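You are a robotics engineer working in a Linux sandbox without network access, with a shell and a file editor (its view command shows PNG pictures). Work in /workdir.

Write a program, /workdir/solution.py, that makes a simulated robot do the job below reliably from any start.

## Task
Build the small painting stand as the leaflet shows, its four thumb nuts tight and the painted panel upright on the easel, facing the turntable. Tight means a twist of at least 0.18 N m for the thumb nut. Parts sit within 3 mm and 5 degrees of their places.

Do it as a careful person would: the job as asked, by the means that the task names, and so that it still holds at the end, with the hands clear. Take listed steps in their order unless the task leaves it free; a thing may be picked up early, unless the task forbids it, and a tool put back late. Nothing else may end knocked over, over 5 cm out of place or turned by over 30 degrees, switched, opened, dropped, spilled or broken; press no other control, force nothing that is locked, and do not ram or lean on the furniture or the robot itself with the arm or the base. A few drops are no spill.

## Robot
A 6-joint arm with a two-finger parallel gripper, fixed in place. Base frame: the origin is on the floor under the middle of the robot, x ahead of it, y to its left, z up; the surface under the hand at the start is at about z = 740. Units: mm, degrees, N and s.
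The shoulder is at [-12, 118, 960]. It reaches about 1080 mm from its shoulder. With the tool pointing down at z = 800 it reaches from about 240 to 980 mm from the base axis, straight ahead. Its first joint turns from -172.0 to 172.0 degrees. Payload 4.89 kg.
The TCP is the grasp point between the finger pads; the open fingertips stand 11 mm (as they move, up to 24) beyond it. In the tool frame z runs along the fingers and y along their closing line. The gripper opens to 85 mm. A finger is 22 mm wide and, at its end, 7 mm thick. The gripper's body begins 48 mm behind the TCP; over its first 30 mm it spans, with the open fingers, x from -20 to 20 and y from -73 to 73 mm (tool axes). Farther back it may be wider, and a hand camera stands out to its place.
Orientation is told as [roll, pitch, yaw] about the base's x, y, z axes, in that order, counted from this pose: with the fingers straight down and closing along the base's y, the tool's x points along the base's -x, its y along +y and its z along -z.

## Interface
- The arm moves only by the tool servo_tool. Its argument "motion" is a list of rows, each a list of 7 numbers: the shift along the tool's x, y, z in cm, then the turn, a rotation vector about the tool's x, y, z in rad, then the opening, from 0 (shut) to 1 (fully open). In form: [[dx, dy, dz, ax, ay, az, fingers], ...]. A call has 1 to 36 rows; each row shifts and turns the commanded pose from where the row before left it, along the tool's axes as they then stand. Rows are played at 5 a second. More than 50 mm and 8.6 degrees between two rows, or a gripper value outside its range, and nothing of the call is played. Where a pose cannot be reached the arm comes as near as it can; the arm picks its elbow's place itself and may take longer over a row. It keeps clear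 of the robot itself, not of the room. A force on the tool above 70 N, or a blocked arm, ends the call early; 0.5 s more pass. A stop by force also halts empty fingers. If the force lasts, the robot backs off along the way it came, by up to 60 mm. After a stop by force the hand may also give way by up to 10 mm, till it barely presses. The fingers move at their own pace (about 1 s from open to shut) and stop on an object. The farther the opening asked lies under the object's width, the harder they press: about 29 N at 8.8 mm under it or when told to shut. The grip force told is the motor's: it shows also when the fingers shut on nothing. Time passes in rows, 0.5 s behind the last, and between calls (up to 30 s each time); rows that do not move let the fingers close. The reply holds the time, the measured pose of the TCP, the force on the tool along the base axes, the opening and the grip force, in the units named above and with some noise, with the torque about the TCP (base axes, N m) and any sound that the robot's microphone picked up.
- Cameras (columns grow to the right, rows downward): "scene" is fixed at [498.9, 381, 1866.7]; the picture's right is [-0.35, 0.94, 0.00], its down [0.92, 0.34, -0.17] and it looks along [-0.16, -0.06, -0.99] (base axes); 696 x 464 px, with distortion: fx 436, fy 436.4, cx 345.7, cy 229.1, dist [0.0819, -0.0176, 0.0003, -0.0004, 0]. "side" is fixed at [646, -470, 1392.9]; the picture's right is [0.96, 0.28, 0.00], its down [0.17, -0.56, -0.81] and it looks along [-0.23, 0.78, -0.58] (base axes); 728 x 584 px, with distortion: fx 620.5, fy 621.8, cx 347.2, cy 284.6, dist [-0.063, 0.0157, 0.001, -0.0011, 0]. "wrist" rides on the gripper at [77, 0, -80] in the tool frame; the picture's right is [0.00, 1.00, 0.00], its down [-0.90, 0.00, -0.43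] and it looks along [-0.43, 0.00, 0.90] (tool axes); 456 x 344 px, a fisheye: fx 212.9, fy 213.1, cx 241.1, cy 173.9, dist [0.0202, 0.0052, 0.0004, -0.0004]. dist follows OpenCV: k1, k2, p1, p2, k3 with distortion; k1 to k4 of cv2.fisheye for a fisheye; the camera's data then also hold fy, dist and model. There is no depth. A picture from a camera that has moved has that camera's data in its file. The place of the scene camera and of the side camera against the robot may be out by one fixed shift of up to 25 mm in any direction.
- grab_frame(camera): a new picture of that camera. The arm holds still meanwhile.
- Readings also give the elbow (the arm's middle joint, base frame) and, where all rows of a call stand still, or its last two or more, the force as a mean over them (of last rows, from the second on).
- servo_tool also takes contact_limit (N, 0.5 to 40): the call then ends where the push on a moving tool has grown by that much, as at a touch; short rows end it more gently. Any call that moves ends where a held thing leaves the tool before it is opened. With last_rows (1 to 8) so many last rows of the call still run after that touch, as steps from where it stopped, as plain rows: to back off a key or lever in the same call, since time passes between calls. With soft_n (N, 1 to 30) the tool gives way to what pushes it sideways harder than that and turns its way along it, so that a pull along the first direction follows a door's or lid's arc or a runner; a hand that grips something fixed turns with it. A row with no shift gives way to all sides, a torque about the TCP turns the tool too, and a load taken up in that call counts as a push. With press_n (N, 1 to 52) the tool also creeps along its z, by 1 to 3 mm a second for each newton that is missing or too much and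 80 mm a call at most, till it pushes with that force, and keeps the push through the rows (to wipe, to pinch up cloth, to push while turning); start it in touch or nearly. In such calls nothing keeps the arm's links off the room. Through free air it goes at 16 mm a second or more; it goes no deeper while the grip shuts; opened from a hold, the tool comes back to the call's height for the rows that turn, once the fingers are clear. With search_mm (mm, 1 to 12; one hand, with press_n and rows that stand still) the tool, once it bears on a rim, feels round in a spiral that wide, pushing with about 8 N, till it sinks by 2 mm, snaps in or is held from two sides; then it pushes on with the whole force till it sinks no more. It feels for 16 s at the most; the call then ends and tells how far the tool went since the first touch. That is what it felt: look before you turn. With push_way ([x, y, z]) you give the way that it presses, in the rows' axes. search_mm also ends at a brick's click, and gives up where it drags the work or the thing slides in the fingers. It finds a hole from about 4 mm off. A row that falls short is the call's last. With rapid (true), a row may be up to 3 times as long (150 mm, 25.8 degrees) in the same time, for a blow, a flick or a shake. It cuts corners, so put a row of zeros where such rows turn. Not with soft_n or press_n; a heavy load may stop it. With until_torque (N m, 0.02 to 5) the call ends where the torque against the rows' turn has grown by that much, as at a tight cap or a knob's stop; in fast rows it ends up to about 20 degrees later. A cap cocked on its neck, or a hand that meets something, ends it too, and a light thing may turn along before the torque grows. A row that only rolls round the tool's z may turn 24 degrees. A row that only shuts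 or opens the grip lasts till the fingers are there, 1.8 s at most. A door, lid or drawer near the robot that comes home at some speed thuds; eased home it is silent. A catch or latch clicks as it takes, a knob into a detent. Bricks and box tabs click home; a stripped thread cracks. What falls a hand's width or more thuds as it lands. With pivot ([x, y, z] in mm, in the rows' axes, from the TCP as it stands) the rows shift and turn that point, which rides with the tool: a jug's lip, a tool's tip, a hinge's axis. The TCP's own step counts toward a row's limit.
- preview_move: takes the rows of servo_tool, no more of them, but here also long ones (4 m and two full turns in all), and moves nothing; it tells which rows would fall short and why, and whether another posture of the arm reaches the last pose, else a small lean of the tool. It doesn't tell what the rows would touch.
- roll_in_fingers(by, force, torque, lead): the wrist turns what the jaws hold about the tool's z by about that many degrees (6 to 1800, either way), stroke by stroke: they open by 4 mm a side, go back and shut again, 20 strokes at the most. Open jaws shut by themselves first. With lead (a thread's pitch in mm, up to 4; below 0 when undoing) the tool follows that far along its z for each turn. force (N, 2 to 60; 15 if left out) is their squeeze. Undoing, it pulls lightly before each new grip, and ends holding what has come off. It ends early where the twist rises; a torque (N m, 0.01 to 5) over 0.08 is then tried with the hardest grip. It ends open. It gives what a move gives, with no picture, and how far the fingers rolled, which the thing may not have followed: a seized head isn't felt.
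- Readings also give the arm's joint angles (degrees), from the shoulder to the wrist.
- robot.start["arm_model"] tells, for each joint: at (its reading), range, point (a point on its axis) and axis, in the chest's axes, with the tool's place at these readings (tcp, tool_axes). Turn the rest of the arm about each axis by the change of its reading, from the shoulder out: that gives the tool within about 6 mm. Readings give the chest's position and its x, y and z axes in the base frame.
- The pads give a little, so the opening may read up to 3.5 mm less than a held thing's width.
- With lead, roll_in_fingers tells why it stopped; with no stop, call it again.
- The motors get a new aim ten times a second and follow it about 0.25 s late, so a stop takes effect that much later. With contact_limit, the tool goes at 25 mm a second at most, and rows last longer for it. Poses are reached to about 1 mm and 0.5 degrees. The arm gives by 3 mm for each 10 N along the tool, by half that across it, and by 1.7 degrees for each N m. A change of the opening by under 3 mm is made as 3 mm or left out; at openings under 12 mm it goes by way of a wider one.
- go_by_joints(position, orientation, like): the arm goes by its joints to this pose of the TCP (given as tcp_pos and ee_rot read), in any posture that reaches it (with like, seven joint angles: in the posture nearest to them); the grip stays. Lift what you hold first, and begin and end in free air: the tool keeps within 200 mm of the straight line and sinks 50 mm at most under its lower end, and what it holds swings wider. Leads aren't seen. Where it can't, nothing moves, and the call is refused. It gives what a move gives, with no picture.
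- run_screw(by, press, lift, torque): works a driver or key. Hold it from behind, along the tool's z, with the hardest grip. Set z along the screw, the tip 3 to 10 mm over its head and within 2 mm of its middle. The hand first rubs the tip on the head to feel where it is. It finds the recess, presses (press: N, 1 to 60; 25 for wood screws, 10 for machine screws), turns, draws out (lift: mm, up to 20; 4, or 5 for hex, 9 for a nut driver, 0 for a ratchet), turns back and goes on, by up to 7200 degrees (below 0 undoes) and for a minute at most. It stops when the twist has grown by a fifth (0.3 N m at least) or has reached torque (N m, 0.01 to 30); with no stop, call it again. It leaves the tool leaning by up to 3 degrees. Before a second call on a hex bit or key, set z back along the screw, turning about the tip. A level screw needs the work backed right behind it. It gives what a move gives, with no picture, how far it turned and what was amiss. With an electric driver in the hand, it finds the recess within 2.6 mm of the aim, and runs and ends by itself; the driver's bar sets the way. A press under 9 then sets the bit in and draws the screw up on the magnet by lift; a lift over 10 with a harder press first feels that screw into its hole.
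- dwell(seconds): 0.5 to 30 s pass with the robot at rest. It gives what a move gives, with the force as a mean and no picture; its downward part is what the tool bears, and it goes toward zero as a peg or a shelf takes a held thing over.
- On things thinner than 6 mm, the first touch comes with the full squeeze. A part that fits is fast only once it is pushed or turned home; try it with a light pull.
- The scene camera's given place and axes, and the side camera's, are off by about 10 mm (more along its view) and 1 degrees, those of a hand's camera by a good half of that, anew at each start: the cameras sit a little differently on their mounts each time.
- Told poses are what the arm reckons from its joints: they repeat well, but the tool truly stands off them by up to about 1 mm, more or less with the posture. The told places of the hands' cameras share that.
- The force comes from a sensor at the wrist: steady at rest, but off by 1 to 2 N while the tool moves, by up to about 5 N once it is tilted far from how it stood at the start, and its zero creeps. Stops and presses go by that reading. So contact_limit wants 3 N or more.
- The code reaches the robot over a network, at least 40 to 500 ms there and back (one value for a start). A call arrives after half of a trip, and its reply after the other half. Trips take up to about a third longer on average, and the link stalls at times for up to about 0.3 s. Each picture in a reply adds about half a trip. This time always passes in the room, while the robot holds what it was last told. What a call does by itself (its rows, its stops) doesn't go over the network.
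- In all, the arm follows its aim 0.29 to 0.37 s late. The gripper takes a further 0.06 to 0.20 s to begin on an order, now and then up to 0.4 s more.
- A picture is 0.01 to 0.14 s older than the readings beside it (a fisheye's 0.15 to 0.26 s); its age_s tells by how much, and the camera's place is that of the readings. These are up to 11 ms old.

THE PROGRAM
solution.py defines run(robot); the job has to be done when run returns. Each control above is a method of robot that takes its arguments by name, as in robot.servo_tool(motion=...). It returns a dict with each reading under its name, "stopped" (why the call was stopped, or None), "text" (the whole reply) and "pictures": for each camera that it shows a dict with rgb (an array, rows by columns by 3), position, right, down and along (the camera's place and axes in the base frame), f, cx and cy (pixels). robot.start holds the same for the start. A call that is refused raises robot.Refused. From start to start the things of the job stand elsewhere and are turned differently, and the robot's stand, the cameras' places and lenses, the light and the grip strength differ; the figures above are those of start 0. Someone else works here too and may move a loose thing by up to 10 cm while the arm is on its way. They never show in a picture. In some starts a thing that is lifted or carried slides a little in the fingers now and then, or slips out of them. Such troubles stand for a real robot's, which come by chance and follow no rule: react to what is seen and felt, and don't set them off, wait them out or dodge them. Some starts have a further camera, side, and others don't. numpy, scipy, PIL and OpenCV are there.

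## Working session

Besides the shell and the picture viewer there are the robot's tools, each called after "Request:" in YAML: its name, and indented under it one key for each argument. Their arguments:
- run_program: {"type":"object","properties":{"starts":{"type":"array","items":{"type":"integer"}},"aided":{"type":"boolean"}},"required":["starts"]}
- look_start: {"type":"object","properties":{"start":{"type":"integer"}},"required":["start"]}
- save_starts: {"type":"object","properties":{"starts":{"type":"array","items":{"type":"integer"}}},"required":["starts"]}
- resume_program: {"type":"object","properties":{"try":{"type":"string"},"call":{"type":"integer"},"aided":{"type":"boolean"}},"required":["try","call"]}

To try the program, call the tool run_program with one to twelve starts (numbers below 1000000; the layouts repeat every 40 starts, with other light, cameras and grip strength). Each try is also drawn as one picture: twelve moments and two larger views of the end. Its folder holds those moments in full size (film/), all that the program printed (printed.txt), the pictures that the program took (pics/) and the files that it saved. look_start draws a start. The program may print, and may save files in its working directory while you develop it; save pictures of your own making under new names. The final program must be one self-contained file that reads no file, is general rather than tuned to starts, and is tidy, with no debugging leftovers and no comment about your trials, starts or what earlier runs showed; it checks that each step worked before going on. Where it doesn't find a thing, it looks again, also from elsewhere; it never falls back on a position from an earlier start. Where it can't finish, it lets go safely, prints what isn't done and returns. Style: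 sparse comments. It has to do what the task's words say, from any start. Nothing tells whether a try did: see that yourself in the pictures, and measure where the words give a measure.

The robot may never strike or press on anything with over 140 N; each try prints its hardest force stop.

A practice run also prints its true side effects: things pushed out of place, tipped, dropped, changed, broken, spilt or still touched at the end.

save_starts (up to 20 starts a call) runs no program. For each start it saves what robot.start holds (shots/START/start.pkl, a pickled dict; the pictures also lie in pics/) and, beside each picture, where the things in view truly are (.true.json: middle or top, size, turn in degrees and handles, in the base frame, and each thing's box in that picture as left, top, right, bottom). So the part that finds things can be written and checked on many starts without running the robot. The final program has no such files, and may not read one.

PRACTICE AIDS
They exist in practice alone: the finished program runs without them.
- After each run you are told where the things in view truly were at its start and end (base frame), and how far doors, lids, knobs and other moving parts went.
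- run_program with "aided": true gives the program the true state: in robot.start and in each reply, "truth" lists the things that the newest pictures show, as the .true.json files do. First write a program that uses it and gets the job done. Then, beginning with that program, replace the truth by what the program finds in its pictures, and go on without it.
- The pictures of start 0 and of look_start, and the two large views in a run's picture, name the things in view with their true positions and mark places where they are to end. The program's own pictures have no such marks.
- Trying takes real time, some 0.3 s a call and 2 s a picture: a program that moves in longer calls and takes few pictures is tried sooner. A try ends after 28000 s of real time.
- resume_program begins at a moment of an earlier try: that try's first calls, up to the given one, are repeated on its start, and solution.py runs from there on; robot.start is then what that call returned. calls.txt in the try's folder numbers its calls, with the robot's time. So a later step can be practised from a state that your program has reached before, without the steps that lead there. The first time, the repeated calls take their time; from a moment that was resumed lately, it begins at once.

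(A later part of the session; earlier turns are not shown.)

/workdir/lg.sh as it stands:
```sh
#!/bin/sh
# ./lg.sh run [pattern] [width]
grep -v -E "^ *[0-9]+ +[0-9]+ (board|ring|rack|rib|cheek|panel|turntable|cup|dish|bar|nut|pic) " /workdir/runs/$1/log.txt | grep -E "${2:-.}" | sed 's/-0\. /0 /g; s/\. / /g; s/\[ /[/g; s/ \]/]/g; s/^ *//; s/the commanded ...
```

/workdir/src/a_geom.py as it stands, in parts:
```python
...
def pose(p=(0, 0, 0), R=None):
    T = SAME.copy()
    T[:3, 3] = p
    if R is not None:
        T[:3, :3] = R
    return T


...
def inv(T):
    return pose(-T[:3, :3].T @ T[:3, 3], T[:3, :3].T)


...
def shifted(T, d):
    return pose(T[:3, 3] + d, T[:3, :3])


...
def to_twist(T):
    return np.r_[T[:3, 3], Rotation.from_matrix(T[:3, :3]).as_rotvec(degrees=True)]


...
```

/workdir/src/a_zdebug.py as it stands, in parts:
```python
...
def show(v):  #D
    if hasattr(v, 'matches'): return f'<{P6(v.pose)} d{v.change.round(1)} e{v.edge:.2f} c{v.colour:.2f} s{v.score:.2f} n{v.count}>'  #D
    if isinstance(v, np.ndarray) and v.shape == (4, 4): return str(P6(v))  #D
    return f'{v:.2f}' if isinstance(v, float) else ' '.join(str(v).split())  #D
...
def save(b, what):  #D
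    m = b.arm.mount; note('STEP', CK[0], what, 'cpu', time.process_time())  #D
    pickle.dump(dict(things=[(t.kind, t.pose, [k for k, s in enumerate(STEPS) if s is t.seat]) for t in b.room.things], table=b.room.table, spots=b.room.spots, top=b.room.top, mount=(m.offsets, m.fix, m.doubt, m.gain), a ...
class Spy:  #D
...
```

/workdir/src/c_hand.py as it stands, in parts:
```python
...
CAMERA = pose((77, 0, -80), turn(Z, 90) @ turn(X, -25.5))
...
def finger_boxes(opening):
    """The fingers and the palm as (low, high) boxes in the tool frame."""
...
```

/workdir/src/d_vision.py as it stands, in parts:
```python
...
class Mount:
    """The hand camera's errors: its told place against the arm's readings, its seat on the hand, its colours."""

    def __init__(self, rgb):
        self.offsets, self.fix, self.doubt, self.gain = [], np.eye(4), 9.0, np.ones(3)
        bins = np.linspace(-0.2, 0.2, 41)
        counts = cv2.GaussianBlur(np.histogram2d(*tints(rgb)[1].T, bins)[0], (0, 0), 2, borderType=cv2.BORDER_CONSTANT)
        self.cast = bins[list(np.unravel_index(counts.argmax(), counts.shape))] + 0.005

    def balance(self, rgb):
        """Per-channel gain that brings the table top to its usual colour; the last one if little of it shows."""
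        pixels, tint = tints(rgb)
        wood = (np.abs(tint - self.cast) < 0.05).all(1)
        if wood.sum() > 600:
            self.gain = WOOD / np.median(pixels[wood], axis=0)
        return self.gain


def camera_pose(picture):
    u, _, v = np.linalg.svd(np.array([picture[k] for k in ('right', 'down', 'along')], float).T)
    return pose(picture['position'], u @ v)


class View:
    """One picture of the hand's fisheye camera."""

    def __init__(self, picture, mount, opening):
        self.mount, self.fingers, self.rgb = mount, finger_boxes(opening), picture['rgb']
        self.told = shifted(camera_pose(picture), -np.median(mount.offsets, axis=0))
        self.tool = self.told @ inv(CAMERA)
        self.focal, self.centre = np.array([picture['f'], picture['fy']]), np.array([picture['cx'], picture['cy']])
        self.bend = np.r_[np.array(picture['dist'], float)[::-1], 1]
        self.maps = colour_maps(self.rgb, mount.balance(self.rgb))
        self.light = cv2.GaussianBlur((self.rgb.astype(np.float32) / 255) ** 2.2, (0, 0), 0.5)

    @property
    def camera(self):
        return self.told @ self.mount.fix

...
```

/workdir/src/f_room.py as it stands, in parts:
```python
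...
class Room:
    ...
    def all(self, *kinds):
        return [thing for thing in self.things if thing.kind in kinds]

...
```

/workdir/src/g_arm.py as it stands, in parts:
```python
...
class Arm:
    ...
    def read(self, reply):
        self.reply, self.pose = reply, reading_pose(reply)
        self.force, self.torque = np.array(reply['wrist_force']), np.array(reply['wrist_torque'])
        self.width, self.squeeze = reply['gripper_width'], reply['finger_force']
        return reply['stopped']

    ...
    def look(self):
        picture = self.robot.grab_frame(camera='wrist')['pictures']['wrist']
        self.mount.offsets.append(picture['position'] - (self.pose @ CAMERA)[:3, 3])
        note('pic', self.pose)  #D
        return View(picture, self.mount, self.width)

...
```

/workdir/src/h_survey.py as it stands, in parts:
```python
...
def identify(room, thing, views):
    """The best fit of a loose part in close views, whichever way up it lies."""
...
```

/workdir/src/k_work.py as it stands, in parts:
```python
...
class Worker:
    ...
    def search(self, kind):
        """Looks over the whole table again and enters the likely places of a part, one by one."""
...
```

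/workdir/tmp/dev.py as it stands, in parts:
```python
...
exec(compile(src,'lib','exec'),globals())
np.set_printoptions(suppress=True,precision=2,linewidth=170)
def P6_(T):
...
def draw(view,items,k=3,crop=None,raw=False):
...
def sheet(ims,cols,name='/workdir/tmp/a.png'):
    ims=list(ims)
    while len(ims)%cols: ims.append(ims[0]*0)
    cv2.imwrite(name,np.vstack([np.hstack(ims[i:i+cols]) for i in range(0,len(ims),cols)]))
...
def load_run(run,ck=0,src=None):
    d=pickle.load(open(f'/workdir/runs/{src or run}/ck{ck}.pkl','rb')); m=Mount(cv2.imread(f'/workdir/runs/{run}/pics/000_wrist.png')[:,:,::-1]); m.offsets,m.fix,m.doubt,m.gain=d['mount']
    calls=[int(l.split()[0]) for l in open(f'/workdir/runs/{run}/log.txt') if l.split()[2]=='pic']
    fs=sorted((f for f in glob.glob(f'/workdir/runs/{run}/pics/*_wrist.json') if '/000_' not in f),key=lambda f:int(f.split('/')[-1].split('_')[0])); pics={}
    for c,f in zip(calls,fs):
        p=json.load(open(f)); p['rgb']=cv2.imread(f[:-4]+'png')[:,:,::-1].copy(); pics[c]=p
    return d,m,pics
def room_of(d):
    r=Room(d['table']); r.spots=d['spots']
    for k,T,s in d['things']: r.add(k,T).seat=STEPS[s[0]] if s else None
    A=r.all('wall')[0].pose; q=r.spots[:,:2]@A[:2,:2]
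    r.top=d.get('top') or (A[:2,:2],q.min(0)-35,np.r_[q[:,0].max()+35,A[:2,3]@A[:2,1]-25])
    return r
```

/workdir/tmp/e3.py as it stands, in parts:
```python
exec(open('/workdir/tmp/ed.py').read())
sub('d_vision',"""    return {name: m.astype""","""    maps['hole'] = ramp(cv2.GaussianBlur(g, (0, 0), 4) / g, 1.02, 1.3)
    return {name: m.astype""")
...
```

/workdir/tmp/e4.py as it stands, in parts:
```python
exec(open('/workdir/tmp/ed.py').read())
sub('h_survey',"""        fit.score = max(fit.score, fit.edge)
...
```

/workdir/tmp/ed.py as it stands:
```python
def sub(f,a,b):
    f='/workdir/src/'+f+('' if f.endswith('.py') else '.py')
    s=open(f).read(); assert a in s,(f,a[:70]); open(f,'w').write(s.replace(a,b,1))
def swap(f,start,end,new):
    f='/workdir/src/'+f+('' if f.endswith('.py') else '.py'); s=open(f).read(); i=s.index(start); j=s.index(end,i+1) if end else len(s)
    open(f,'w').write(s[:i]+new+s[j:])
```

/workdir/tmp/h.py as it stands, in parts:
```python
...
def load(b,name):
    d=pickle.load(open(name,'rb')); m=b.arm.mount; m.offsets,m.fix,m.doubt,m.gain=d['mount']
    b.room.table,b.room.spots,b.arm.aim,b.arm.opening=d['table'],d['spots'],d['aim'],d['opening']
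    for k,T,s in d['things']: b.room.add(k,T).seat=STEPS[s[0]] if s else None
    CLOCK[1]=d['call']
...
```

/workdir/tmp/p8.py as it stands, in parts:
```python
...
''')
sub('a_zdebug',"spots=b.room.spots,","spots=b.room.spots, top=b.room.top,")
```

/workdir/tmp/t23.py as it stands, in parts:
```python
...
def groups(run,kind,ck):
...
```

```bash
cd /workdir && cat > tmp/cal3.py <<'E'
exec(open('/workdir/tmp/dev.py').read())
for run in sys.argv[1:]:
    run=os.path.basename(run)
    cks=glob.glob(f'/workdir/runs/{run}/ck*.pkl')
    if not cks: continue
    d,m,pics=load_run(run,len(cks)-1); off=np.array(d['mount'][0]); ps=list(pics.values())[:len(off)]
    Rs=np.array([(camera_pose(p)@inv(CAMERA))[:3,:3] for p in ps]); off=off[:len(Rs)]
    s=run.ljust(13)
    for n in (17,len(Rs)):
        A=np.concatenate([np.tile(np.eye(3),(n,1,1)),Rs[:n]],2).reshape(-1,6); x=np.linalg.lstsq(A,off[:n].ravel(),rcond=None)[0]
        e=(off[:n].ravel()-A@x).reshape(-1,3); s+=f' n{n} w{x[:3].round(2)} t{x[3:].round(2)} sd{e.std(0).round(2)} max {np.abs(e).max():.2f}'
    print(s)
    if len(sys.argv)<3: print(np.c_[off,[p['position'] for p in ps],Rs[:,:,2]][:40].round(2))
E
python3 tmp/cal3.py runs/031_start{79,86,72,74,75,77} runs/028_start{60,55,65,69,57}; python3 tmp/cal3.py runs/031_start79; cat runs/031_start79/pics/003_wrist.json | head -c 900
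```

```text
031_start79   n17 w[-0.42 -0.91  0.63] t[0.92 0.05 0.91] sd[0.14 0.17 0.15] max 0.38 n46 w[-0.42 -0.92  0.58] t[ 0.92 -0.04  0.86] sd[0.17 0.2  0.16] max 0.57
031_start86   n17 w[ 1.04 -1.18  0.61] t[-0.05 -0.01  0.35] sd[0.15 0.14 0.19] max 0.56 n140 w[ 1.03 -1.22  0.44] t[-0.09 -0.    0.17] sd[0.17 0.16 0.16] max 0.57
031_start72   n17 w[-1.51  0.75  0.21] t[-0.1  -0.02 -0.01] sd[0.23 0.15 0.17] max 0.51 n79 w[-1.49  0.73  0.34] t[-0.08 -0.    0.05] sd[0.17 0.16 0.17] max 0.61
031_start74   n17 w[-1.01  0.79  0.22] t[-0.05 -0.02  0.01] sd[0.17 0.2  0.14] max 0.44 n117 w[-0.98  0.72  0.24] t[-0.08  0.01  0.04] sd[0.15 0.17 0.16] max 0.46
031_start75   n17 w[-1.1  -0.33 -0.01] t[-0.06  0.03 -0.17] sd[0.12 0.15 0.16] max 0.30 n114 w[-1.09 -0.34  0.29] t[-0.09  0.    0.11] sd[0.15 0.16 0.15] max 0.45
031_start77   n17 w[-0.67 -1.39  0.14] t[-0.06  0.05 -0.13] sd[0.19 0.21 0.17] max 0.46 n104 w[-0.67 -1.43  0.24] t[-0.08  0.03 -0.02] sd[0.17 0.16 0.15] max 0.48
028_start60   n17 w[-1.03 -0.25  0.22] t[-0.89 -0.02  1.76] sd[0.11 0.13 0.14] max 0.38 n115 w[-1.09 -0.14  0.17] t[-0.89 -0.01  1.7 ] sd[0.17 0.15 0.15] max 0.53
028_start55   n17 w[ 0.96 -0.4   0.5 ] t[-0.84 -0.03  1.9 ] sd[0.15 0.15 0.16] max 0.40 n112 w[ 0.96 -0.36  0.29] t[-0.82 -0.01  1.68] sd[0.16 0.17 0.16] max 0.49
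028_start65   n17 w[ 0.98 -0.39  0.28] t[-0.17  0.04  0.16] sd[0.16 0.2  0.2 ] max 0.46 n104 w[ 0.99 -0.42  0.32] t[-0.08 -0.02  0.15] sd[0.18 0.17 0.16] max 0.47
028_start69   n17 w[0.54 1.35 0.77] t[-0.01  0.01  0.55] sd[0.17 0.13 0.12] max 0.38 n110 w[0.59 1.41 0.45] t[-0.08  0.01  0.22] sd[0.17 0.18 0.16] max 0.60
028_start57   n17 w[0.05 1.45 0.11] t[-0.13  0.04 -0.07] sd[0.14 0.15 0.14] max 0.29 n87 w[0.01 1.47 0.3 ] t[-0.08 -0.01  0.08] sd[0.17 0.16 0.16] max 0.53
031_start79   n17 w[-0.42 -0.91  0.63] t[0.92 0.05 0.91] sd[0.14 0.17 0.15] max 0.38 n46 w[-0.42 -0.92  0.58] t[ 0.92 -0.04  0.86] sd[0.17 0.2  0.16] max 0.57
[[  -1.1    -0.61   -0.4   439.8   166.3  1160.8    -0.     -0.     -1.  ]
 [  -0.09   -1.69   -0.4   644.8    11.6  1119.6    -0.     -0.     -1.  ]
 [  -0.11   -1.87   -0.1   625.    154.5  1119.5     0.      0.     -1.  ]
 [   0.11   -1.45   -0.07  575.3   290.   1119.4    -0.     -0.     -1.  ]
 [   0.05   -1.39   -0.47  495.9   411.6  1119.3     0.     -0.01   -1.  ]
 [   0.29   -1.57   -0.27  391.9   511.1  1119.8     0.     -0.01   -1.  ]
 [   0.67   -1.54   -0.33  268.4   586.2  1119.9    -0.     -0.     -1.  ]
 [   0.48   -0.7    -0.67  131.3   630.7  1119.4    -0.      0.     -1.  ]
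 [   0.49   -0.8    -0.23  -12.4   645.3  1120.2     0.     -0.     -1.  ]
 [  -0.3    -1.36   -0.61  696.7   197.9  1038.     -0.24    0.43   -0.87]
 [  -1.15   -2.12   -0.04  481.9   537.7  1089.3    -0.13   -0.32   -0.94]
 [  -0.92   -0.88   -0.63  135.2   574.6  1044.1     0.41   -0.01   -0.91]
 [  -1.16   -0.01    0.05  463.9   620.6  1084.3    -0.13    0.24   -0.96]
 [  -0.94    0.04    0.05  481.2   602.3   902.9    -0.1     0.17   -0.98]
 [  -0.8    -1.45   -0.37  447.4   474.2   866.2     0.14    0.25   -0.96]
 [   0.05   -1.43   -0.3   594.6   513.6   866.     -0.24    0.14   -0.96]
 [   0.32   -1.54   -0.22  567.6   238.4   965.8    -0.04    0.02   -1.  ]
 [  -0.11   -0.47   -0.47  552.5   421.7   934.2    -0.15   -0.25   -0.96]
 [  -0.8    -1.37   -0.07  423.8   235.5   932.2    -0.      0.     -1.  ]
 [  -0.75   -1.8    -0.27  424.    201.    971.7     0.02    0.04   -1.  ]
 [  -1.01   -0.44   -0.67  346.7   367.1   941.      0.24   -0.14   -0.96]
 [  -1.21   -0.74   -0.57  346.8   367.    935.8     0.24   -0.14   -0.96]
 [  -0.58   -1.5    -0.5   401.9   162.4   935.2     0.14    0.25   -0.96]
 [  -0.88   -1.48   -0.13  423.6   236.1   933.3    -0.     -0.     -1.  ]
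 [  -1.21   -1.26   -0.53  396.8   574.7   891.2    -0.      0.     -1.  ]
 [  -1.2    -1.67   -0.1   397.7   574.6   926.6    -0.      0.     -1.  ]
 [  -1.17   -1.46   -0.41  414.9   211.5   966.6     0.04    0.02   -1.  ]
 [  -0.68   -0.43   -0.64  430.9   394.    935.7     0.14   -0.25   -0.96]
 [  -0.79   -1.57   -0.4   423.5   175.4   933.8    -0.     -0.     -1.  ]
 [  -1.01   -1.65   -0.17  448.4   436.1   891.9    -0.     -0.     -1.  ]
 [  -1.19   -1.68   -0.1   448.3   435.9   927.2    -0.      0.     -1.  ]
 [  -0.92   -1.43   -0.56  142.6   598.1  1007.5     0.04    0.02   -1.  ]
 [   0.38   -1.4    -0.87  354.2   500.2   967.3    -0.14    0.25   -0.96]
 [   0.15   -0.55   -0.13  316.4   720.5   914.6    -0.      0.     -1.  ]
 [   0.32   -0.48   -0.18  382.1   729.    995.     -0.04   -0.02   -1.  ]
 [  -0.89   -0.4    -0.7   171.7   826.8   956.2     0.14   -0.25   -0.96]
 [  -0.87   -0.33   -0.3   163.5   833.    970.      0.14   -0.25   -0.96]
 [  -0.92   -1.06   -0.3    94.2   573.2   969.7     0.25    0.14   -0.96]
 [  -0.11    0.32   -0.33  315.2   724.7   915.2     0.     -0.     -1.  ]
 [  -1.31   -1.48   -0.4   438.5   518.2   924.3    -0.      0.     -1.  ]]cat: runs/031_start79/pics/003_wrist.json: No such file or directory
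```

```bash
cd /workdir && cat > tmp/cal4.py <<'E'
exec(open('/workdir/tmp/dev.py').read())
import re
for run in sys.argv[1:]:
    run=os.path.basename(run)
    if not os.path.exists(f'/workdir/runs/{run}/ck0.pkl'): continue
    rd=[[float(v) for v in re.search(r'\[(.*)\]',l).group(1).split()] for l in open(f'/workdir/runs/{run}/log.txt') if l.split()[2]=='pic']
    fs=sorted((f for f in glob.glob(f'/workdir/runs/{run}/pics/*_wrist.json') if '/000_' not in f),key=lambda f:int(f.split('/')[-1].split('_')[0]))
    D=[];O=[];Rs=[]
    for v,f in zip(rd,fs):
        T=pose(v[:3],Rotation.from_euler('xyz',v[3:],degrees=True).as_matrix()); U=camera_pose(json.load(open(f)))@inv(CAMERA)
        D.append(to_twist(inv(T)@U)[3:]); O.append(U[:3,3]-T[:3,3]); Rs.append(U[:3,:3])
    D,O,Rs=np.array(D),np.array(O),np.array(Rs)
    A=np.concatenate([np.tile(np.eye(3),(len(Rs),1,1)),Rs],2).reshape(-1,6); x=np.linalg.lstsq(A,O.ravel(),rcond=None)[0]; e=(O.ravel()-A@x).reshape(-1,3)
    y=np.linalg.lstsq(A,(Rs@D[...,None]).ravel(),rcond=None)[0]
    print(run.ljust(13),'rot',D.mean(0).round(2),D.std(0).round(2),'rw',y[:3].round(2),'w',x[:3].round(2),'t',x[3:].round(2),'sd',e.std(0).round(2),np.abs(e).max().round(2))
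E
python3 tmp/cal4.py runs/031_start* runs/028_start{60,55,65,69,57}; ls runs/031_start79/pics | head -5; cat runs/031_start79/pics/$(ls runs/031_start79/pics | grep wrist.json | sed -n 3p)
```

```text
031_start67   rot [0.01 0.02 0.06] [0.03 0.04 0.03] rw [-0.01 -0.02 -0.05] w [-0.04  1.45  0.39] t [-0.04 -0.12  0.16] sd [0.16 0.18 0.18] 0.56
031_start71   rot [-0.01  0.02  0.05] [0.03 0.04 0.04] rw [-0.01  0.02 -0.06] w [1.1  0.42 0.13] t [-0.12 -0.1  -0.03] sd [0.18 0.19 0.2 ] 1.12
031_start72   rot [-0.03  0.01 -0.04] [0.05 0.05 0.03] rw [0.04 0.03 0.05] w [-1.53  0.79  0.38] t [-0.05  0.06  0.12] sd [0.17 0.17 0.16] 0.59
031_start73   rot [0.01 0.03 0.03] [0.04 0.04 0.03] rw [-0.04 -0.01 -0.01] w [-0.78 -1.18  0.29] t [-0.05 -0.04  0.1 ] sd [0.16 0.15 0.17] 0.44
031_start74   rot [-0.01  0.01  0.04] [0.04 0.04 0.03] rw [ 0.01  0.03 -0.05] w [-1.01  0.74  0.3 ] t [-0.05 -0.06  0.11] sd [0.15 0.17 0.15] 0.49
031_start75   rot [ 0.02  0.07 -0.02] [0.06 0.06 0.03] rw [-0.09 -0.01 -0.  ] w [-1.08 -0.44  0.29] t [-0.04  0.03  0.2 ] sd [0.15 0.15 0.17] 0.42
031_start77   rot [-0.01 -0.03 -0.07] [0.07 0.06 0.03] rw [ 0.07 -0.06  0.1 ] w [-0.59 -1.35  0.27] t [-0.07  0.14 -0.04] sd [0.17 0.15 0.16] 0.52
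031_start78   rot [-0.02  0.   -0.11] [0.04 0.04 0.03] rw [ 0.02 -0.03  0.14] w [1.06 0.89 0.54] t [-0.02  0.17  0.31] sd [0.15 0.16 0.17] 0.47
031_start79   rot [-0.01  0.03 -0.08] [0.05 0.06 0.03] rw [-0.05  0.04  0.08] w [-0.48 -1.01  0.26] t [0.87 0.09 0.58] sd [0.18 0.18 0.16] 0.62
031_start81   rot [-0.02  0.    0.02] [0.05 0.05 0.03] rw [ 0.07  0.01 -0.01] w [ 0.19 -1.47  0.35] t [-0.02 -0.04  0.11] sd [0.16 0.18 0.16] 0.47
031_start83   rot [-0.03  0.01 -0.06] [0.04 0.05 0.03] rw [0.05 0.03 0.06] w [-1.32  0.47  0.34] t [-0.08  0.1   0.13] sd [0.14 0.16 0.17] 0.47
031_start86   rot [0.01 0.01 0.01] [0.03 0.03 0.03] rw [ 0.   -0.02 -0.03] w [ 1.05 -1.22  0.44] t [-0.07 -0.02  0.18] sd [0.15 0.16 0.16] 0.53
028_start60   rot [-0.01  0.02  0.04] [0.04 0.04 0.03] rw [-0.    0.03 -0.07] w [-1.13 -0.14  0.14] t [-0.87 -0.08  1.7 ] sd [0.16 0.14 0.14] 0.53
028_start55   rot [-0.05 -0.01 -0.03] [0.08 0.09 0.04] rw [ 0.12 -0.05  0.03] w [ 1.02 -0.22  0.3 ] t [-0.79  0.05  1.66] sd [0.15 0.17 0.18] 0.54
028_start65   rot [-0.01 -0.07 -0.  ] [0.11 0.1  0.03] rw [ 0.12 -0.12  0.  ] w [ 1.14 -0.27  0.3 ] t [-0.06 -0.    0.04] sd [0.17 0.17 0.22] 0.68
028_start69   rot [0.   0.02 0.01] [0.03 0.03 0.03] rw [-0.02  0.01 -0.02] w [0.59 1.39 0.44] t [-0.06 -0.01  0.24] sd [0.17 0.16 0.15] 0.56
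028_start57   rot [0.01 0.03 0.07] [0.05 0.03 0.03] rw [-0.02  0.03 -0.08] w [0.01 1.46 0.33] t [-0.05 -0.13  0.14] sd [0.16 0.16 0.16] 0.55
000_scene.json
000_scene.png
000_side.json
000_side.png
000_wrist.json
{"position": [644.8, 11.6, 1119.6], "right": [-0.99, -0.1412, 0.0033], "down": [-0.126, 0.8942, 0.4295], "along": [-0.0636, 0.4247, -0.9031], "f": 212.9, "cx": 241.1, "cy": 173.9, "fy": 213.1, "dist": [0.0202, 0.0052, 0.0004, -0.0004], "model": "fisheye", "age_s": 0.169}
```

```bash
cd /workdir && cp -r src tmp/src_bak9 && python3 - <<'E'
exec(open('tmp/ed.py').read())
sub('d_vision','''    """The hand camera's errors: its told place against the arm's readings, its seat on the hand, its colours."""

    def __init__(self, rgb):
        self.offsets, self.fix, self.doubt, self.gain = [], np.eye(4), 9.0, np.ones(3)''','''    """The hand camera's errors: its seat on the hand and its colours."""

    def __init__(self, rgb):
        self.fix, self.doubt, self.gain = np.eye(4), 9.0, np.ones(3)''')
swap('d_vision','def camera_pose(picture):','class View:','')
sub('d_vision','''    """One picture of the hand's fisheye camera."""

    def __init__(self, picture, mount, opening):
        self.mount, self.fingers, self.rgb = mount, finger_boxes(opening), picture['rgb']
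        self.told = shifted(camera_pose(picture), -np.median(mount.offsets, axis=0))
        self.tool = self.told @ inv(CAMERA)
''','''    """One picture of the hand's fisheye camera, placed by the arm's reading of the TCP."""

    def __init__(self, picture, tcp, mount, opening):
        self.mount, self.fingers, self.rgb = mount, finger_boxes(opening), picture['rgb']
        u, _, v = np.linalg.svd(np.array([picture[k] for k in ('right', 'down', 'along')], float).T)
        self.tool = pose(tcp, u @ v @ CAMERA[:3, :3].T)
        self.told = self.tool @ CAMERA
''')
sub('g_arm','''        self.mount.offsets.append(picture['position'] - (self.pose @ CAMERA)[:3, 3])
''','')
sub('g_arm','View(picture, self.mount, self.width)','View(picture, self.pose[:3, 3], self.mount, self.width)')
sub('a_zdebug','mount=(m.offsets, m.fix, m.doubt, m.gain)','mount=(None, m.fix, m.doubt, m.gain)')
s=open('tmp/dev.py').read()
s=s.replace("np.set_printoptions","View_=View\ndef View(p,m,w): return View_(p,p['tcp'],m,w)\nimport re\nnp.set_printoptions",1)
s=s.replace("m.offsets,m.fix,m.doubt,m.gain=d['mount']","_,m.fix,m.doubt,m.gain=d['mount']\n    tcps={int(l.split()[0]):[float(v) for v in re.search(r'\\[(.*)\\]',l).group(1).split()[:3]] for l in open(f'/workdir/runs/{run}/log.txt') if l.split()[2]=='pic'}")
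s=s.replace("pics[c]=p","p['tcp']=tcps[c]; pics[c]=p")
open('tmp/dev.py','w').write(s)
E
python3 tmp/cal1.py runs/031_start{79,86} runs/028_start{60,55}
cat > tmp/c1.py <<'E'
exec(open('/workdir/tmp/dev.py').read())
note=lambda *a:None
ims=[]
for run,ck,calls in (('031_start72',13,(552,554,556,558)),('031_start77',13,None),('031_start86',13,None)):
    d,m,pics=load_run(run,ck); r=room_of(d)
    calls=calls or [c for c in pics if c>d['call']][:2]
    views=[View(pics[c],m,85) for c in calls]; cup=r.all('cup')[0]
    f=identify(r,cup,views); print(run,show(f))
    ims+=[draw(v,[('cup',f.pose)],4,(340,400)) for v in views]
sheet(ims,4)
E
python3 tmp/c1.py
```

```text
031_start79   | fix [  1.8   6.8 -10.3] z 751.4 762.1 b [-0.  0.] rms 0.350 | fix [  1.9   6.9 -10.3] z 751.5 761.8 b [-0.05  0.18] rms 0.321
031_start86   | fix [-1.  -2.1  9.8] z 749.6 760.4 b [-0.  0.] rms 0.364 | fix [-0.9 -1.9  9.6] z 749.9 760.5 b [-0.03  0.18] rms 0.337
028_start60   | fix [ -0.5   0.1 -14. ] z 750.6 761.4 b [-0.  0.] rms 0.280 | fix [ -0.5   0.1 -14. ] z 750.7 761.4 b [-0.03  0.02] rms 0.276
028_start55   | fix [  3.   -1.6 -14.5] z 750.7 762.1 b [-0.  0.] rms 0.301 | fix [  3.   -1.6 -14.5] z 750.7 762.0 b [-0.01  0.09] rms 0.294
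031_start72 <[222.2 538.8 740.4  -0.   -0.    4.7] d[ 0.5  0.3 -0.2 -0.  -0.  -0. ] e0.57 c0.52 s0.55 n512>
031_start77 <[524.  706.6 739.7  -0.    0.   -0.6] d[ 0.1  0.1 -0.2 -0.   0.  -0. ] e0.80 c0.67 s0.74 n251>
031_start86 <[ 92.8 791.5 751.3  -0.   -0.    1.1] d[-0.4  0.3 -0.1 -0.  -0.  -0. ] e0.56 c0.61 s0.58 n263>
```

View /workdir/tmp/a.png

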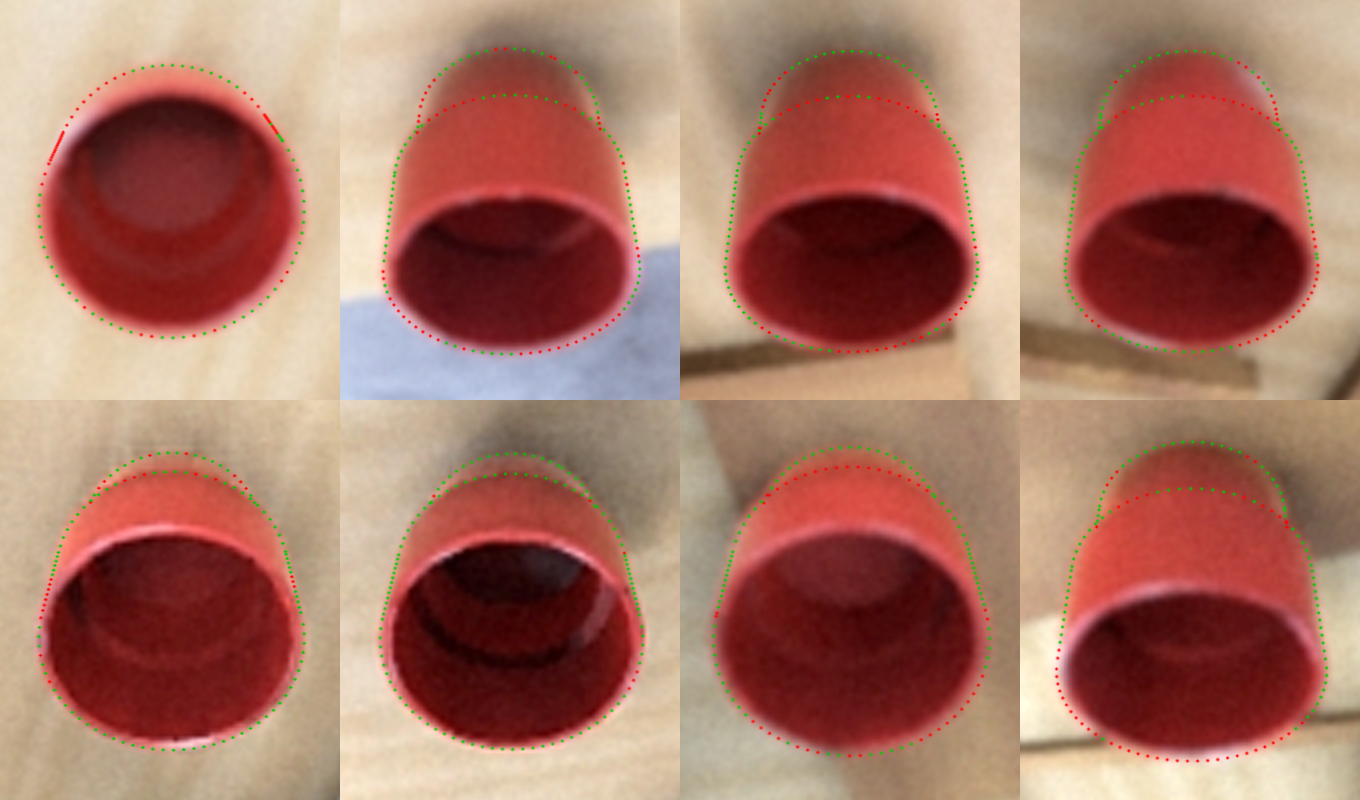

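```bash
cd /workdir && cat > tmp/st2.py <<'E'
import glob,re,collections,numpy as np,sys
D=collections.defaultdict(list)
for f in sorted(sum((glob.glob(f'runs/{r}_*/log.txt') for r in sys.argv[1:]),[])):
    L=[l.split(None,2) for l in open(f) if ' pic ' not in l]; step=None; run=f.split('/')[1].replace('_start',':')
    for i,(c,t,l) in enumerate(L):
        w=l.split(); nxt=L[i+1][2] if i+1<len(L) else ''
        if w[0]=='STEP': step=w[2]
        m=re.search(r' e(\d\.\d\d) c(-?\d\.\d\d) s(-?\d\.\d\d) n(\d+)',l)
        if not m: continue
        e,col,s,n=map(float,m.groups())
        if w[0]=='inspect' and nxt.startswith(('pick','drag')): D['inspect s',w[1]].append((s,run+'@'+c))
        if w[0]=='pick' and nxt.startswith(('grip','pinch')) and n>20: D['pick s',step].append((s,run+'@'+c)); D['pick e',step].append((e,run+'@'+c))
        if w[0]=='check' and n>=25 and not nxt.startswith('TROUBLE'): D['check e' if step!='review' else 'review e',w[1]].append((e,run+'@'+c))
        if w[0]=='stand' and n>=60: D['stand e',w[1]].append((e,run+'@'+c))
for k in sorted(D):
    v=sorted(D[k]); print(k,len(v),'med',v[len(v)//2][0],' '.join(f'{a}({b})' for a,b in v[:5]))
E
python3 tmp/st2.py 025 026 028 031
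```

```text
('check e', 'bar') 80 med 0.95 0.74(028:57@548) 0.88(026:84@582) 0.88(031:73@571) 0.88(031:81@581) 0.9(025:51@555)
('check e', 'cheek') 85 med 0.74 0.41(031:81@556) 0.51(025:51@509) 0.54(031:73@525) 0.54(031:81@560) 0.55(025:51@532)
('check e', 'cup') 37 med 0.8 0.65(028:69@588) 0.67(031:86@963) 0.68(031:81@627) 0.71(026:84@657) 0.71(031:74@656)
('check e', 'deck') 56 med 0.96 0.53(031:71@207) 0.58(031:71@177) 0.68(031:71@117) 0.73(031:71@147) 0.81(025:51@126)
('check e', 'dish') 40 med 0.79 0.54(028:60@649) 0.57(031:74@679) 0.58(028:60@653) 0.63(031:86@1039) 0.67(025:49@631)
('check e', 'nut') 176 med 1.0 0.1(031:79@309) 0.11(031:79@197) 0.12(031:79@193) 0.12(031:79@305) 0.84(025:48@157)
('check e', 'panel') 48 med 0.69 0.3(028:60@700) 0.41(028:70@964) 0.49(031:86@1085) 0.5(031:86@1089) 0.52(025:49@677)
('check e', 'rib') 94 med 1.0 0.83(026:88@88) 0.91(025:51@75) 0.91(028:53@79) 0.93(028:56@78) 0.93(031:79@99)
('check e', 'ring') 47 med 0.88 0.41(026:63@132) 0.42(026:63@128) 0.68(026:52@124) 0.73(028:55@124) 0.75(028:66@126)
('check e', 'turntable') 36 med 1.0 1.0(025:43@700) 1.0(025:44@800) 1.0(025:45@713) 1.0(025:46@917) 1.0(025:47@669)
('inspect s', 'bar') 106 med 0.79 0.6(025:49@544) 0.62(031:83@535) 0.63(025:43@542) 0.63(025:47@564) 0.63(026:63@646)
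('inspect s', 'cheek') 94 med 0.79 0.63(025:47@492) 0.63(026:84@496) 0.65(025:40@531) 0.65(025:48@476) 0.66(028:57@485)
('inspect s', 'cup') 43 med 0.69 0.6(028:55@634) 0.6(031:86@946) 0.61(031:73@621) 0.62(025:51@604) 0.62(031:83@603)
('inspect s', 'deck') 54 med 0.92 0.68(025:51@109) 0.76(025:49@85) 0.79(028:57@85) 0.8(026:85@92) 0.8(031:86@90)
('inspect s', 'dish') 41 med 0.74 0.6(028:53@599) 0.63(026:52@840) 0.63(031:86@1022) 0.64(028:60@631) 0.64(031:83@648)
('inspect s', 'nut') 199 med 0.75 0.51(031:79@243) 0.62(031:74@207) 0.63(031:72@159) 0.64(026:54@231) 0.64(028:64@178)
('inspect s', 'rib') 97 med 0.9 0.75(031:79@37) 0.76(031:74@65) 0.78(026:63@40) 0.78(031:83@61) 0.8(028:55@61)
('inspect s', 'ring') 49 med 0.9 0.75(026:63@140) 0.81(025:49@108) 0.81(026:85@140) 0.81(031:86@136) 0.84(028:57@108)
('inspect s', 'turntable') 64 med 0.69 0.51(028:57@623) 0.52(028:57@1215) 0.53(028:69@633) 0.54(028:57@1067) 0.55(028:57@1095)
('pick e', 'bar') 99 med 0.98 0.77(026:62@605) 0.81(025:43@545) 0.85(025:46@835) 0.87(025:49@571) 0.87(031:74@595)
('pick e', 'cheek') 92 med 0.96 0.76(025:51@487) 0.78(026:59@535) 0.79(031:73@511) 0.82(025:40@549) 0.82(031:67@555)
('pick e', 'cup') 43 med 0.78 0.55(031:86@949) 0.63(028:60@611) 0.65(025:46@857) 0.67(026:62@700) 0.69(025:43@617)
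('pick e', 'deck') 54 med 0.99 0.94(031:73@90) 0.94(031:81@88) 0.97(025:44@89) 0.97(026:85@95) 0.97(031:71@162)
('pick e', 'dish') 40 med 0.8 0.52(031:86@1025) 0.58(026:85@682) 0.58(028:60@634) 0.62(028:53@602) 0.63(031:83@651)
('pick e', 'nut') 198 med 0.99 0.77(025:46@230) 0.77(031:86@231) 0.8(028:55@202) 0.82(026:59@227) 0.82(028:65@180)
('pick e', 'panel') 36 med 0.98 0.79(026:84@800) 0.8(025:51@676) 0.83(026:85@783) 0.84(025:50@646) 0.86(026:63@764)
('pick e', 'rib') 97 med 1.0 0.9(028:68@43) 0.93(031:67@65) 0.94(025:40@75) 0.95(025:42@66) 0.95(031:75@43)
('pick e', 'ring') 55 med 0.97 0.75(031:67@111) 0.84(028:53@137) 0.91(025:51@136) 0.94(026:63@143) 0.94(026:84@112)
('pick e', 'turntable') 64 med 0.98 0.59(028:57@626) 0.89(028:57@654) 0.93(028:57@830) 0.94(028:57@1330) 0.94(028:57@802)
('pick s', 'bar') 99 med 0.89 0.68(031:86@904) 0.7(025:51@563) 0.73(026:62@605) 0.73(031:83@561) 0.74(025:50@557)
('pick s', 'cheek') 92 med 0.89 0.76(025:51@487) 0.77(025:40@549) 0.79(026:59@535) 0.79(031:73@511) 0.8(031:81@542)
('pick s', 'cup') 43 med 0.74 0.62(026:62@700) 0.63(031:86@949) 0.64(031:73@624) 0.64(031:75@640) 0.66(031:73@602)
('pick s', 'deck') 54 med 0.94 0.79(025:45@97) 0.79(025:49@88) 0.84(026:54@90) 0.86(031:86@115) 0.87(025:51@112)
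('pick s', 'dish') 40 med 0.73 0.54(028:53@602) 0.56(031:86@1025) 0.57(031:73@647) 0.58(026:85@682) 0.61(028:60@634)
('pick s', 'nut') 198 med 0.75 0.5(031:79@246) 0.62(026:59@227) 0.65(026:62@206) 0.65(028:53@206) 0.66(031:75@226)
('pick s', 'panel') 36 med 0.87 0.71(026:85@783) 0.76(028:68@655) 0.77(026:59@671) 0.79(028:55@706) 0.79(028:64@650)
('pick s', 'rib') 97 med 0.96 0.88(031:78@90) 0.9(025:49@41) 0.9(031:86@41) 0.92(025:40@75) 0.92(028:57@41)
('pick s', 'ring') 55 med 0.91 0.78(031:67@111) 0.8(025:49@111) 0.8(026:63@143) 0.81(028:53@137) 0.83(028:57@111)
('pick s', 'turntable') 64 med 0.81 0.48(028:57@626) 0.6(028:57@1126) 0.6(028:57@886) 0.61(028:57@1274) 0.61(028:57@682)
('review e', 'bar') 70 med 0.85 0.0(026:82@1009) 0.54(031:74@738) 0.62(028:64@672) 0.63(031:74@739) 0.66(025:51@698)
('review e', 'cheek') 70 med 0.73 0.49(031:74@738) 0.52(026:85@814) 0.55(028:55@731) 0.56(031:74@738) 0.58(028:70@974)
('review e', 'cup') 35 med 0.81 0.7(025:46@948) 0.71(025:43@731) 0.71(031:83@719) 0.72(031:75@756) 0.73(026:62@792)
('review e', 'dish') 38 med 0.76 0.29(025:51@699) 0.57(025:51@698) 0.6(028:60@721) 0.64(028:60@722) 0.66(025:49@687)
('review e', 'panel') 35 med 0.82 0.66(031:86@1095) 0.75(026:84@829) 0.75(028:60@722) 0.75(031:83@719) 0.77(025:43@731)
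('review e', 'turntable') 35 med 1.0 0.98(031:86@1095) 0.99(026:58@749) 0.99(031:75@756) 0.99(031:83@719) 1.0(025:43@731)
('stand e', 'base') 193 med 0.9 0.48(026:88@78) 0.52(026:88@88) 0.56(025:48@74) 0.62(031:81@97) 0.64(025:51@103)
('stand e', 'deck') 1196 med 0.9 0.22(026:88@235) 0.24(026:88@229) 0.26(026:88@275) 0.28(026:88@302) 0.29(026:88@189)
```

```bash
cd /workdir && grep -H -E "check (cup|dish)" runs/02[568]_*/log.txt runs/031_*/log.txt | sed 's/runs.//; s/.log.txt//' | awk '{for(i=1;i<=NF;i++) if($i ~ /^s-?[0-9]\.[0-9][0-9]$/) print $i, $0}' | sort | cut -c1-170 | head -14; grep -E "check" runs/026_start63/log.txt | sed -n 4,8p | cut -c1-200;  grep -E "check panel" runs/028_start60/log.txt runs/028_start70/log.txt runs/031_start86/log.txt | cut -c1-200; grep -c TROUBLE runs/031_*/log.txt; grep TROUBLE runs/031_start{67,73,74,75,77,78,81,83,86}/log.txt
```

```text
s0.16 025_start51:699  1391 check dish <[359.2 479.2 784.9 0. 0.1 159.4] d[-0.5 -0.6 0. -0. -0. 0. ] e0.29 c0.03 s0.16 n46> [-0. 0. 0. 0. 0. 0.]
s0.53 025_start51:698  1391 check dish <[358.8 480.4 784.2 -0.7 -0.6 159.4] d[-0. -0.1 -0.7 0.9 0.3 0. ] e0.57 c0.49 s0.53 n163> [-0. 0. 0. 0. 0. 0.]
s0.55 031_start74:679  1436 check dish <[412.8 434.7 785.4 -0.1 -0. 8.2] d[-0.8 -0.4 -0.3 -0.1 -0.1 -0. ] e0.57 c0.53 s0.55 n89> [ -0.2 -0.1 -1.3 -0.2 0.2 120.2]
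s0.57 025_start51:701  1396 check dish <[359.8 480.6 782.6 0.2 0. 159.4] d[ 0.1 0.9 -2.3 -0.2 0. 0. ] e0.66 c0.47 s0.57 n98> [-0. 0. 0. 0. 0. 0.]
s0.58 031_start86:1039  1986 check dish <[478.7 630.3 784.1 0.6 0.4 32.2] d[-0.6 -1.1 0.3 0.3 0.7 0. ] e0.63 c0.52 s0.58 n89> [ -0.3 -0.3 -0.6 0. 0. 104.9]
s0.59 026_start85:814  1790 check dish <[594.2 409.2 784.8 -1.5 0.2 -39.1] d[ 0.2 -0.8 -0. -1. 1.1 -0. ] e0.67 c0.52 s0.59 n208> [ 0. 0. -0. 0. 0. 0.]
s0.59 028_start60:721  1780 check dish <[514.1 500. 785.9 -1.1 -0.1 35.6] d[ 1.2 0.5 -0.6 -0.8 -0.7 0. ] e0.60 c0.58 s0.59 n210> [0. 0. 0. 0. 0. 0.]
s0.59 031_start86:1095  2112 check dish <[480. 631. 783.1 -0.5 0.5 32.1] d[ 0.1 0.3 -0.7 -0.7 0.1 0. ] e0.69 c0.49 s0.59 n179> [ 0. -0. -0. 0. 0. 0.]
s0.60 031_start74:741  1572 check dish <[412.9 434. 785.6 -0.5 -0. 8.3] d[-0.7 -0.7 -0. -0.4 -0.1 0. ] e0.67 c0.52 s0.60 n211> [-0. 0. 0. 0. 0. 0.]
s0.60 031_start83:719  1461 check dish <[429.9 331.1 784.2 -0.4 0.3 -65.3] d[-0.4 -0.7 -0.3 0.1 0.5 -0. ] e0.70 c0.50 s0.60 n192> [0. 0. 0. 0. 0. 0.]
s0.61 026_start52:857  1605 check dish <[454.9 638.8 785.1 0.3 0.3 32.9] d[-0.7 -0.6 0.7 0.1 0.4 0. ] e0.73 c0.49 s0.61 n89> [ 0.2 -0.5 -1.3 0.1 -0.4 104.9]
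s0.62 025_start49:631  1355 check dish <[444.5 615.9 783.7 -0.1 -0. 55.4] d[ 1. -0.1 -1.1 -0. -0.1 0. ] e0.67 c0.57 s0.62 n62> [ 0.2 -0.1 -0.9 0.1 -0.3 90. ]
s0.62 026_start59:639  1435 check dish <[273.1 541.6 785.4 0.2 0.5 124.8] d[-0.8 -0.6 0.3 -0.5 -0.1 0. ] e0.68 c0.57 s0.62 n89> [-0.1 0.1 -1.4 -0. -0.1 30. ]
s0.62 028_start60:653  1600 check dish <[514.1 500.1 785.9 0.6 -0.4 35.7] d[ 1. 0.2 -0.6 0.7 0. -0. ] e0.58 c0.66 s0.62 n152> [ 0.5 -0.3 -0.5 -0.1 0.2 104.9]
128   284 check ring <[635.4 589.6 793.9 -0.1 -0.9 48. ] d[-0.3 -0.7 3.1 0.6 -0.7 0.4] e0.42 c0.43 s0.42 n247> [-0.9 0.3 3. -0.3 -0.5 -0.1]
132   289 check ring <[635.4 589.6 794.3 -0.4 -1. 48. ] d[-0.3 -0.7 3.5 0.5 -1. 0.4] e0.41 c0.28 s0.35 n572> [-0.9 0.3 3. -0.3 -0.5 -0.1]
134   295 check ring <[634.4 588.7 796. 0.2 -1.5 47. ] d[-1. -1.9 5.5 1.2 -0.8 -0.6] e0.44 c0.27 s0.35 n898> [-0.9 0.3 3. -0.3 -0.5 -0.1]
157   335 check ring <[634.9 590. 791.7 0.2 -0.5 47.6] d[-0.9 -0.1 0.7 0.5 -0.2 -0. ] e0.86 c0.59 s0.73 n291> [-0.3 0.6 0. 0.3 -0.1 -0.1]
180   374 check nut <[569.4 651.6 797. -0.4 -0.3 47.6] d[ 0.2 0.5 -0.3 -0. -0.5 0. ] e0.98 c0.72 s0.85 n102> [-0.2 0.4 1. -0.2 -0.2 89.7]
runs/028_start60/log.txt:700  1728 check panel <[425.8 432.7 796.9 -12.4 -0.1 35.6] d[-0.8 0.4 -0.1 -0.2 -0.3 0. ] e0.30 c0.06 s0.18 n234> [-1. -0.1 -0.7 0.1 0.3 0.2]
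runs/028_start60/log.txt:704  1736 check panel <[424.2 434. 794. -11.6 0.3 35.9] d[-1.3 1. -2.9 0.2 0.5 0.3] e0.67 c0.19 s0.43 n479> [-1. -0.1 -0.7 0.1 0.3 0.2]
runs/028_start60/log.txt:706  1740 check panel <[424.8 432.8 793.9 -12. 0.5 36.2] d[-1. 0.5 -3. -0.3 0.4 0.6] e0.64 c-0.00 s0.32 n721> [-1. -0.1 -0.7 0.1 0.3 0.2]
runs/028_start60/log.txt:713  1752 check panel <[425.7 433. 794. -12.1 -0.3 35.4] d[-0.9 0. -3. 0.1 -0.3 -0.2] e0.78 c0.06 s0.42 n241> [-1.8 0.3 -2.2 0.2 -0. -0.6]
runs/028_start60/log.txt:715  1767 check panel <[425. 431.3 796.7 -12.8 0.2 35.1] d[-1.5 -0.4 -0.5 -0.7 -0.3 -0.4] e0.70 c-0.08 s0.31 n486> [-1.8 0.3 -2.2 0.2 -0. -0.6]
runs/028_start60/log.txt:722  1780 check panel <[425.9 431.6 796.7 -12.6 0.2 35.6] d[-0.4 -0.1 -0.5 -0.6 -0.2 0. ] e0.75 c-0.02 s0.37 n468> [0. 0. 0. 0. 0. 0.]
runs/028_start70/log.txt:964  2491 check panel <[388.5 310.9 794.1 -11.4 -1.2 135.2] d[-0.3 -3.6 -1. 0.4 1.2 0.2] e0.41 c0.32 s0.37 n245> [-0.8 0.3 -1.2 0.1 0.2 -0.2]
runs/028_start70/log.txt:968  2503 check panel <[390.8 312.6 794.4 -12.4 0.2 135. ] d[-0.5 -1.4 -1. 0.1 -0.4 0. ] e0.73 c0.12 s0.43 n491> [-0.8 0.3 -1.2 0.1 0.2 -0.2]
runs/028_start70/log.txt:974  2520 check panel <[390.8 313. 794.3 -12.5 0. 134.9] d[-0.4 -1.2 -1.1 0.3 -0.3 -0.1] e0.87 c-0.06 s0.41 n544> [-0. -0. -0. 0. 0. 0.]
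runs/031_start86/log.txt:1085  2095 check panel <[399.9 575.9 794.6 -12.2 0.4 33.1] d[11. 8.2 0.3 -0.4 0.3 0.5] e0.49 c-0.16 s0.16 n239> [-0.4 -0.3 -0.3 -0.1 0.2 -0.1]
runs/031_start86/log.txt:1089  2102 check panel <[389.4 568.9 792.6 -11.9 0.7 34.4] d[ 0.7 0.8 -1.6 -0.3 0.7 1.8] e0.50 c-0.08 s0.21 n502> [-0.4 -0.3 -0.3 -0.1 0.2 -0.1]
runs/031_start86/log.txt:1095  2112 check panel <[389.1 567.6 793.4 -12.9 0.1 32.4] d[-0.9 0.5 -1.1 -0.8 -0.4 -0.1] e0.66 c-0.11 s0.27 n586> [-0. -0. -0. -0. 0. -0.]
runs/031_start67/log.txt:0
runs/031_start71/log.txt:5
runs/031_start72/log.txt:1
runs/031_start73/log.txt:0
runs/031_start74/log.txt:0
runs/031_start75/log.txt:0
runs/031_start77/log.txt:0
runs/031_start78/log.txt:1
runs/031_start79/log.txt:7
runs/031_start81/log.txt:0
runs/031_start83/log.txt:0
runs/031_start86/log.txt:1
runs/031_start78/log.txt: 75   182 TROUBLE Slipped('it slipped out of the fingers')
runs/031_start86/log.txt:100   209 TROUBLE Slipped('it slipped out of the fingers')
```

```bash
cd /workdir && grep STEP runs/031_start86/log.txt | tr '\n' ';'; echo; ./lg.sh 031_start86 "turned|drag|aside|push" 150 | head -70
```

```text
 34    87 STEP 0 rib cpu 49.45; 61   141 STEP 1 rib cpu 59.27; 84   184 STEP 2 deck cpu 63.47;130   262 STEP 3 ring cpu 68.96;153   308 STEP 4 nut cpu 73.40;176   350 STEP 5 nut cpu 80.63;199   391 STEP 6 nut cpu 84.59;222   438 STEP 7 nut cpu 90.46;267   528 STEP 8 tighten cpu 103.31;825  1467 STEP 9 cheek cpu 110.56;849  1530 STEP 10 cheek cpu 121.40;872  1568 STEP 11 bar cpu 123.55;895  1633 STEP 12 bar cpu 138.74;940  1733 STEP 13 cup cpu 155.58;963  1784 STEP 14 dish cpu 163.33;1039  1986 STEP 15 turntable cpu 230.97;1062  2035 STEP 16 panel cpu 240.14;1089  2102 STEP 17 review cpu 259.51;1095  2112 STEP 18 end cpu 261.85;
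53   132 push {}  3.90 [0.4 0.7 3.9 -0.2 -0.2 -0.1] [-1.7 -1.3 6.3]
127   258 push {}  6.42 [0.4 0.4 6.4 0.1 0.1 0.2] [-1.2 -0.8 8.3]
305   622 turned 0.15 2016.10 False 0.40
342   713 turned 0.15 2015.70 False 0.40
679  1149 turned 0.15 2010.90 False 0.41
716  1241 turned 0.15 2015.70 False 0.40
723  1258 turned 0.07 143.70 True 0.00
730  1277 turned 0.07 141.90 True 0.01
757  1319 turned 0.07 148.00 True 0.00
764  1338 turned 0.07 140.10 True 0.01
771  1356 turned 0.26 23.60 True -0.07
778  1371 turned 0.26 27.20 True -0.07
790  1397 turned 0.26 35.70 True -0.10
797  1416 turned 0.26 23.80 True -0.05
804  1427 turned 0.26 5.50 True -0.08
811  1438 turned 0.26 2.70 True -0.08
818  1453 turned 0.26 3.60 True -0.11
825  1467 turned 0.26 1.90 True -0.06
```

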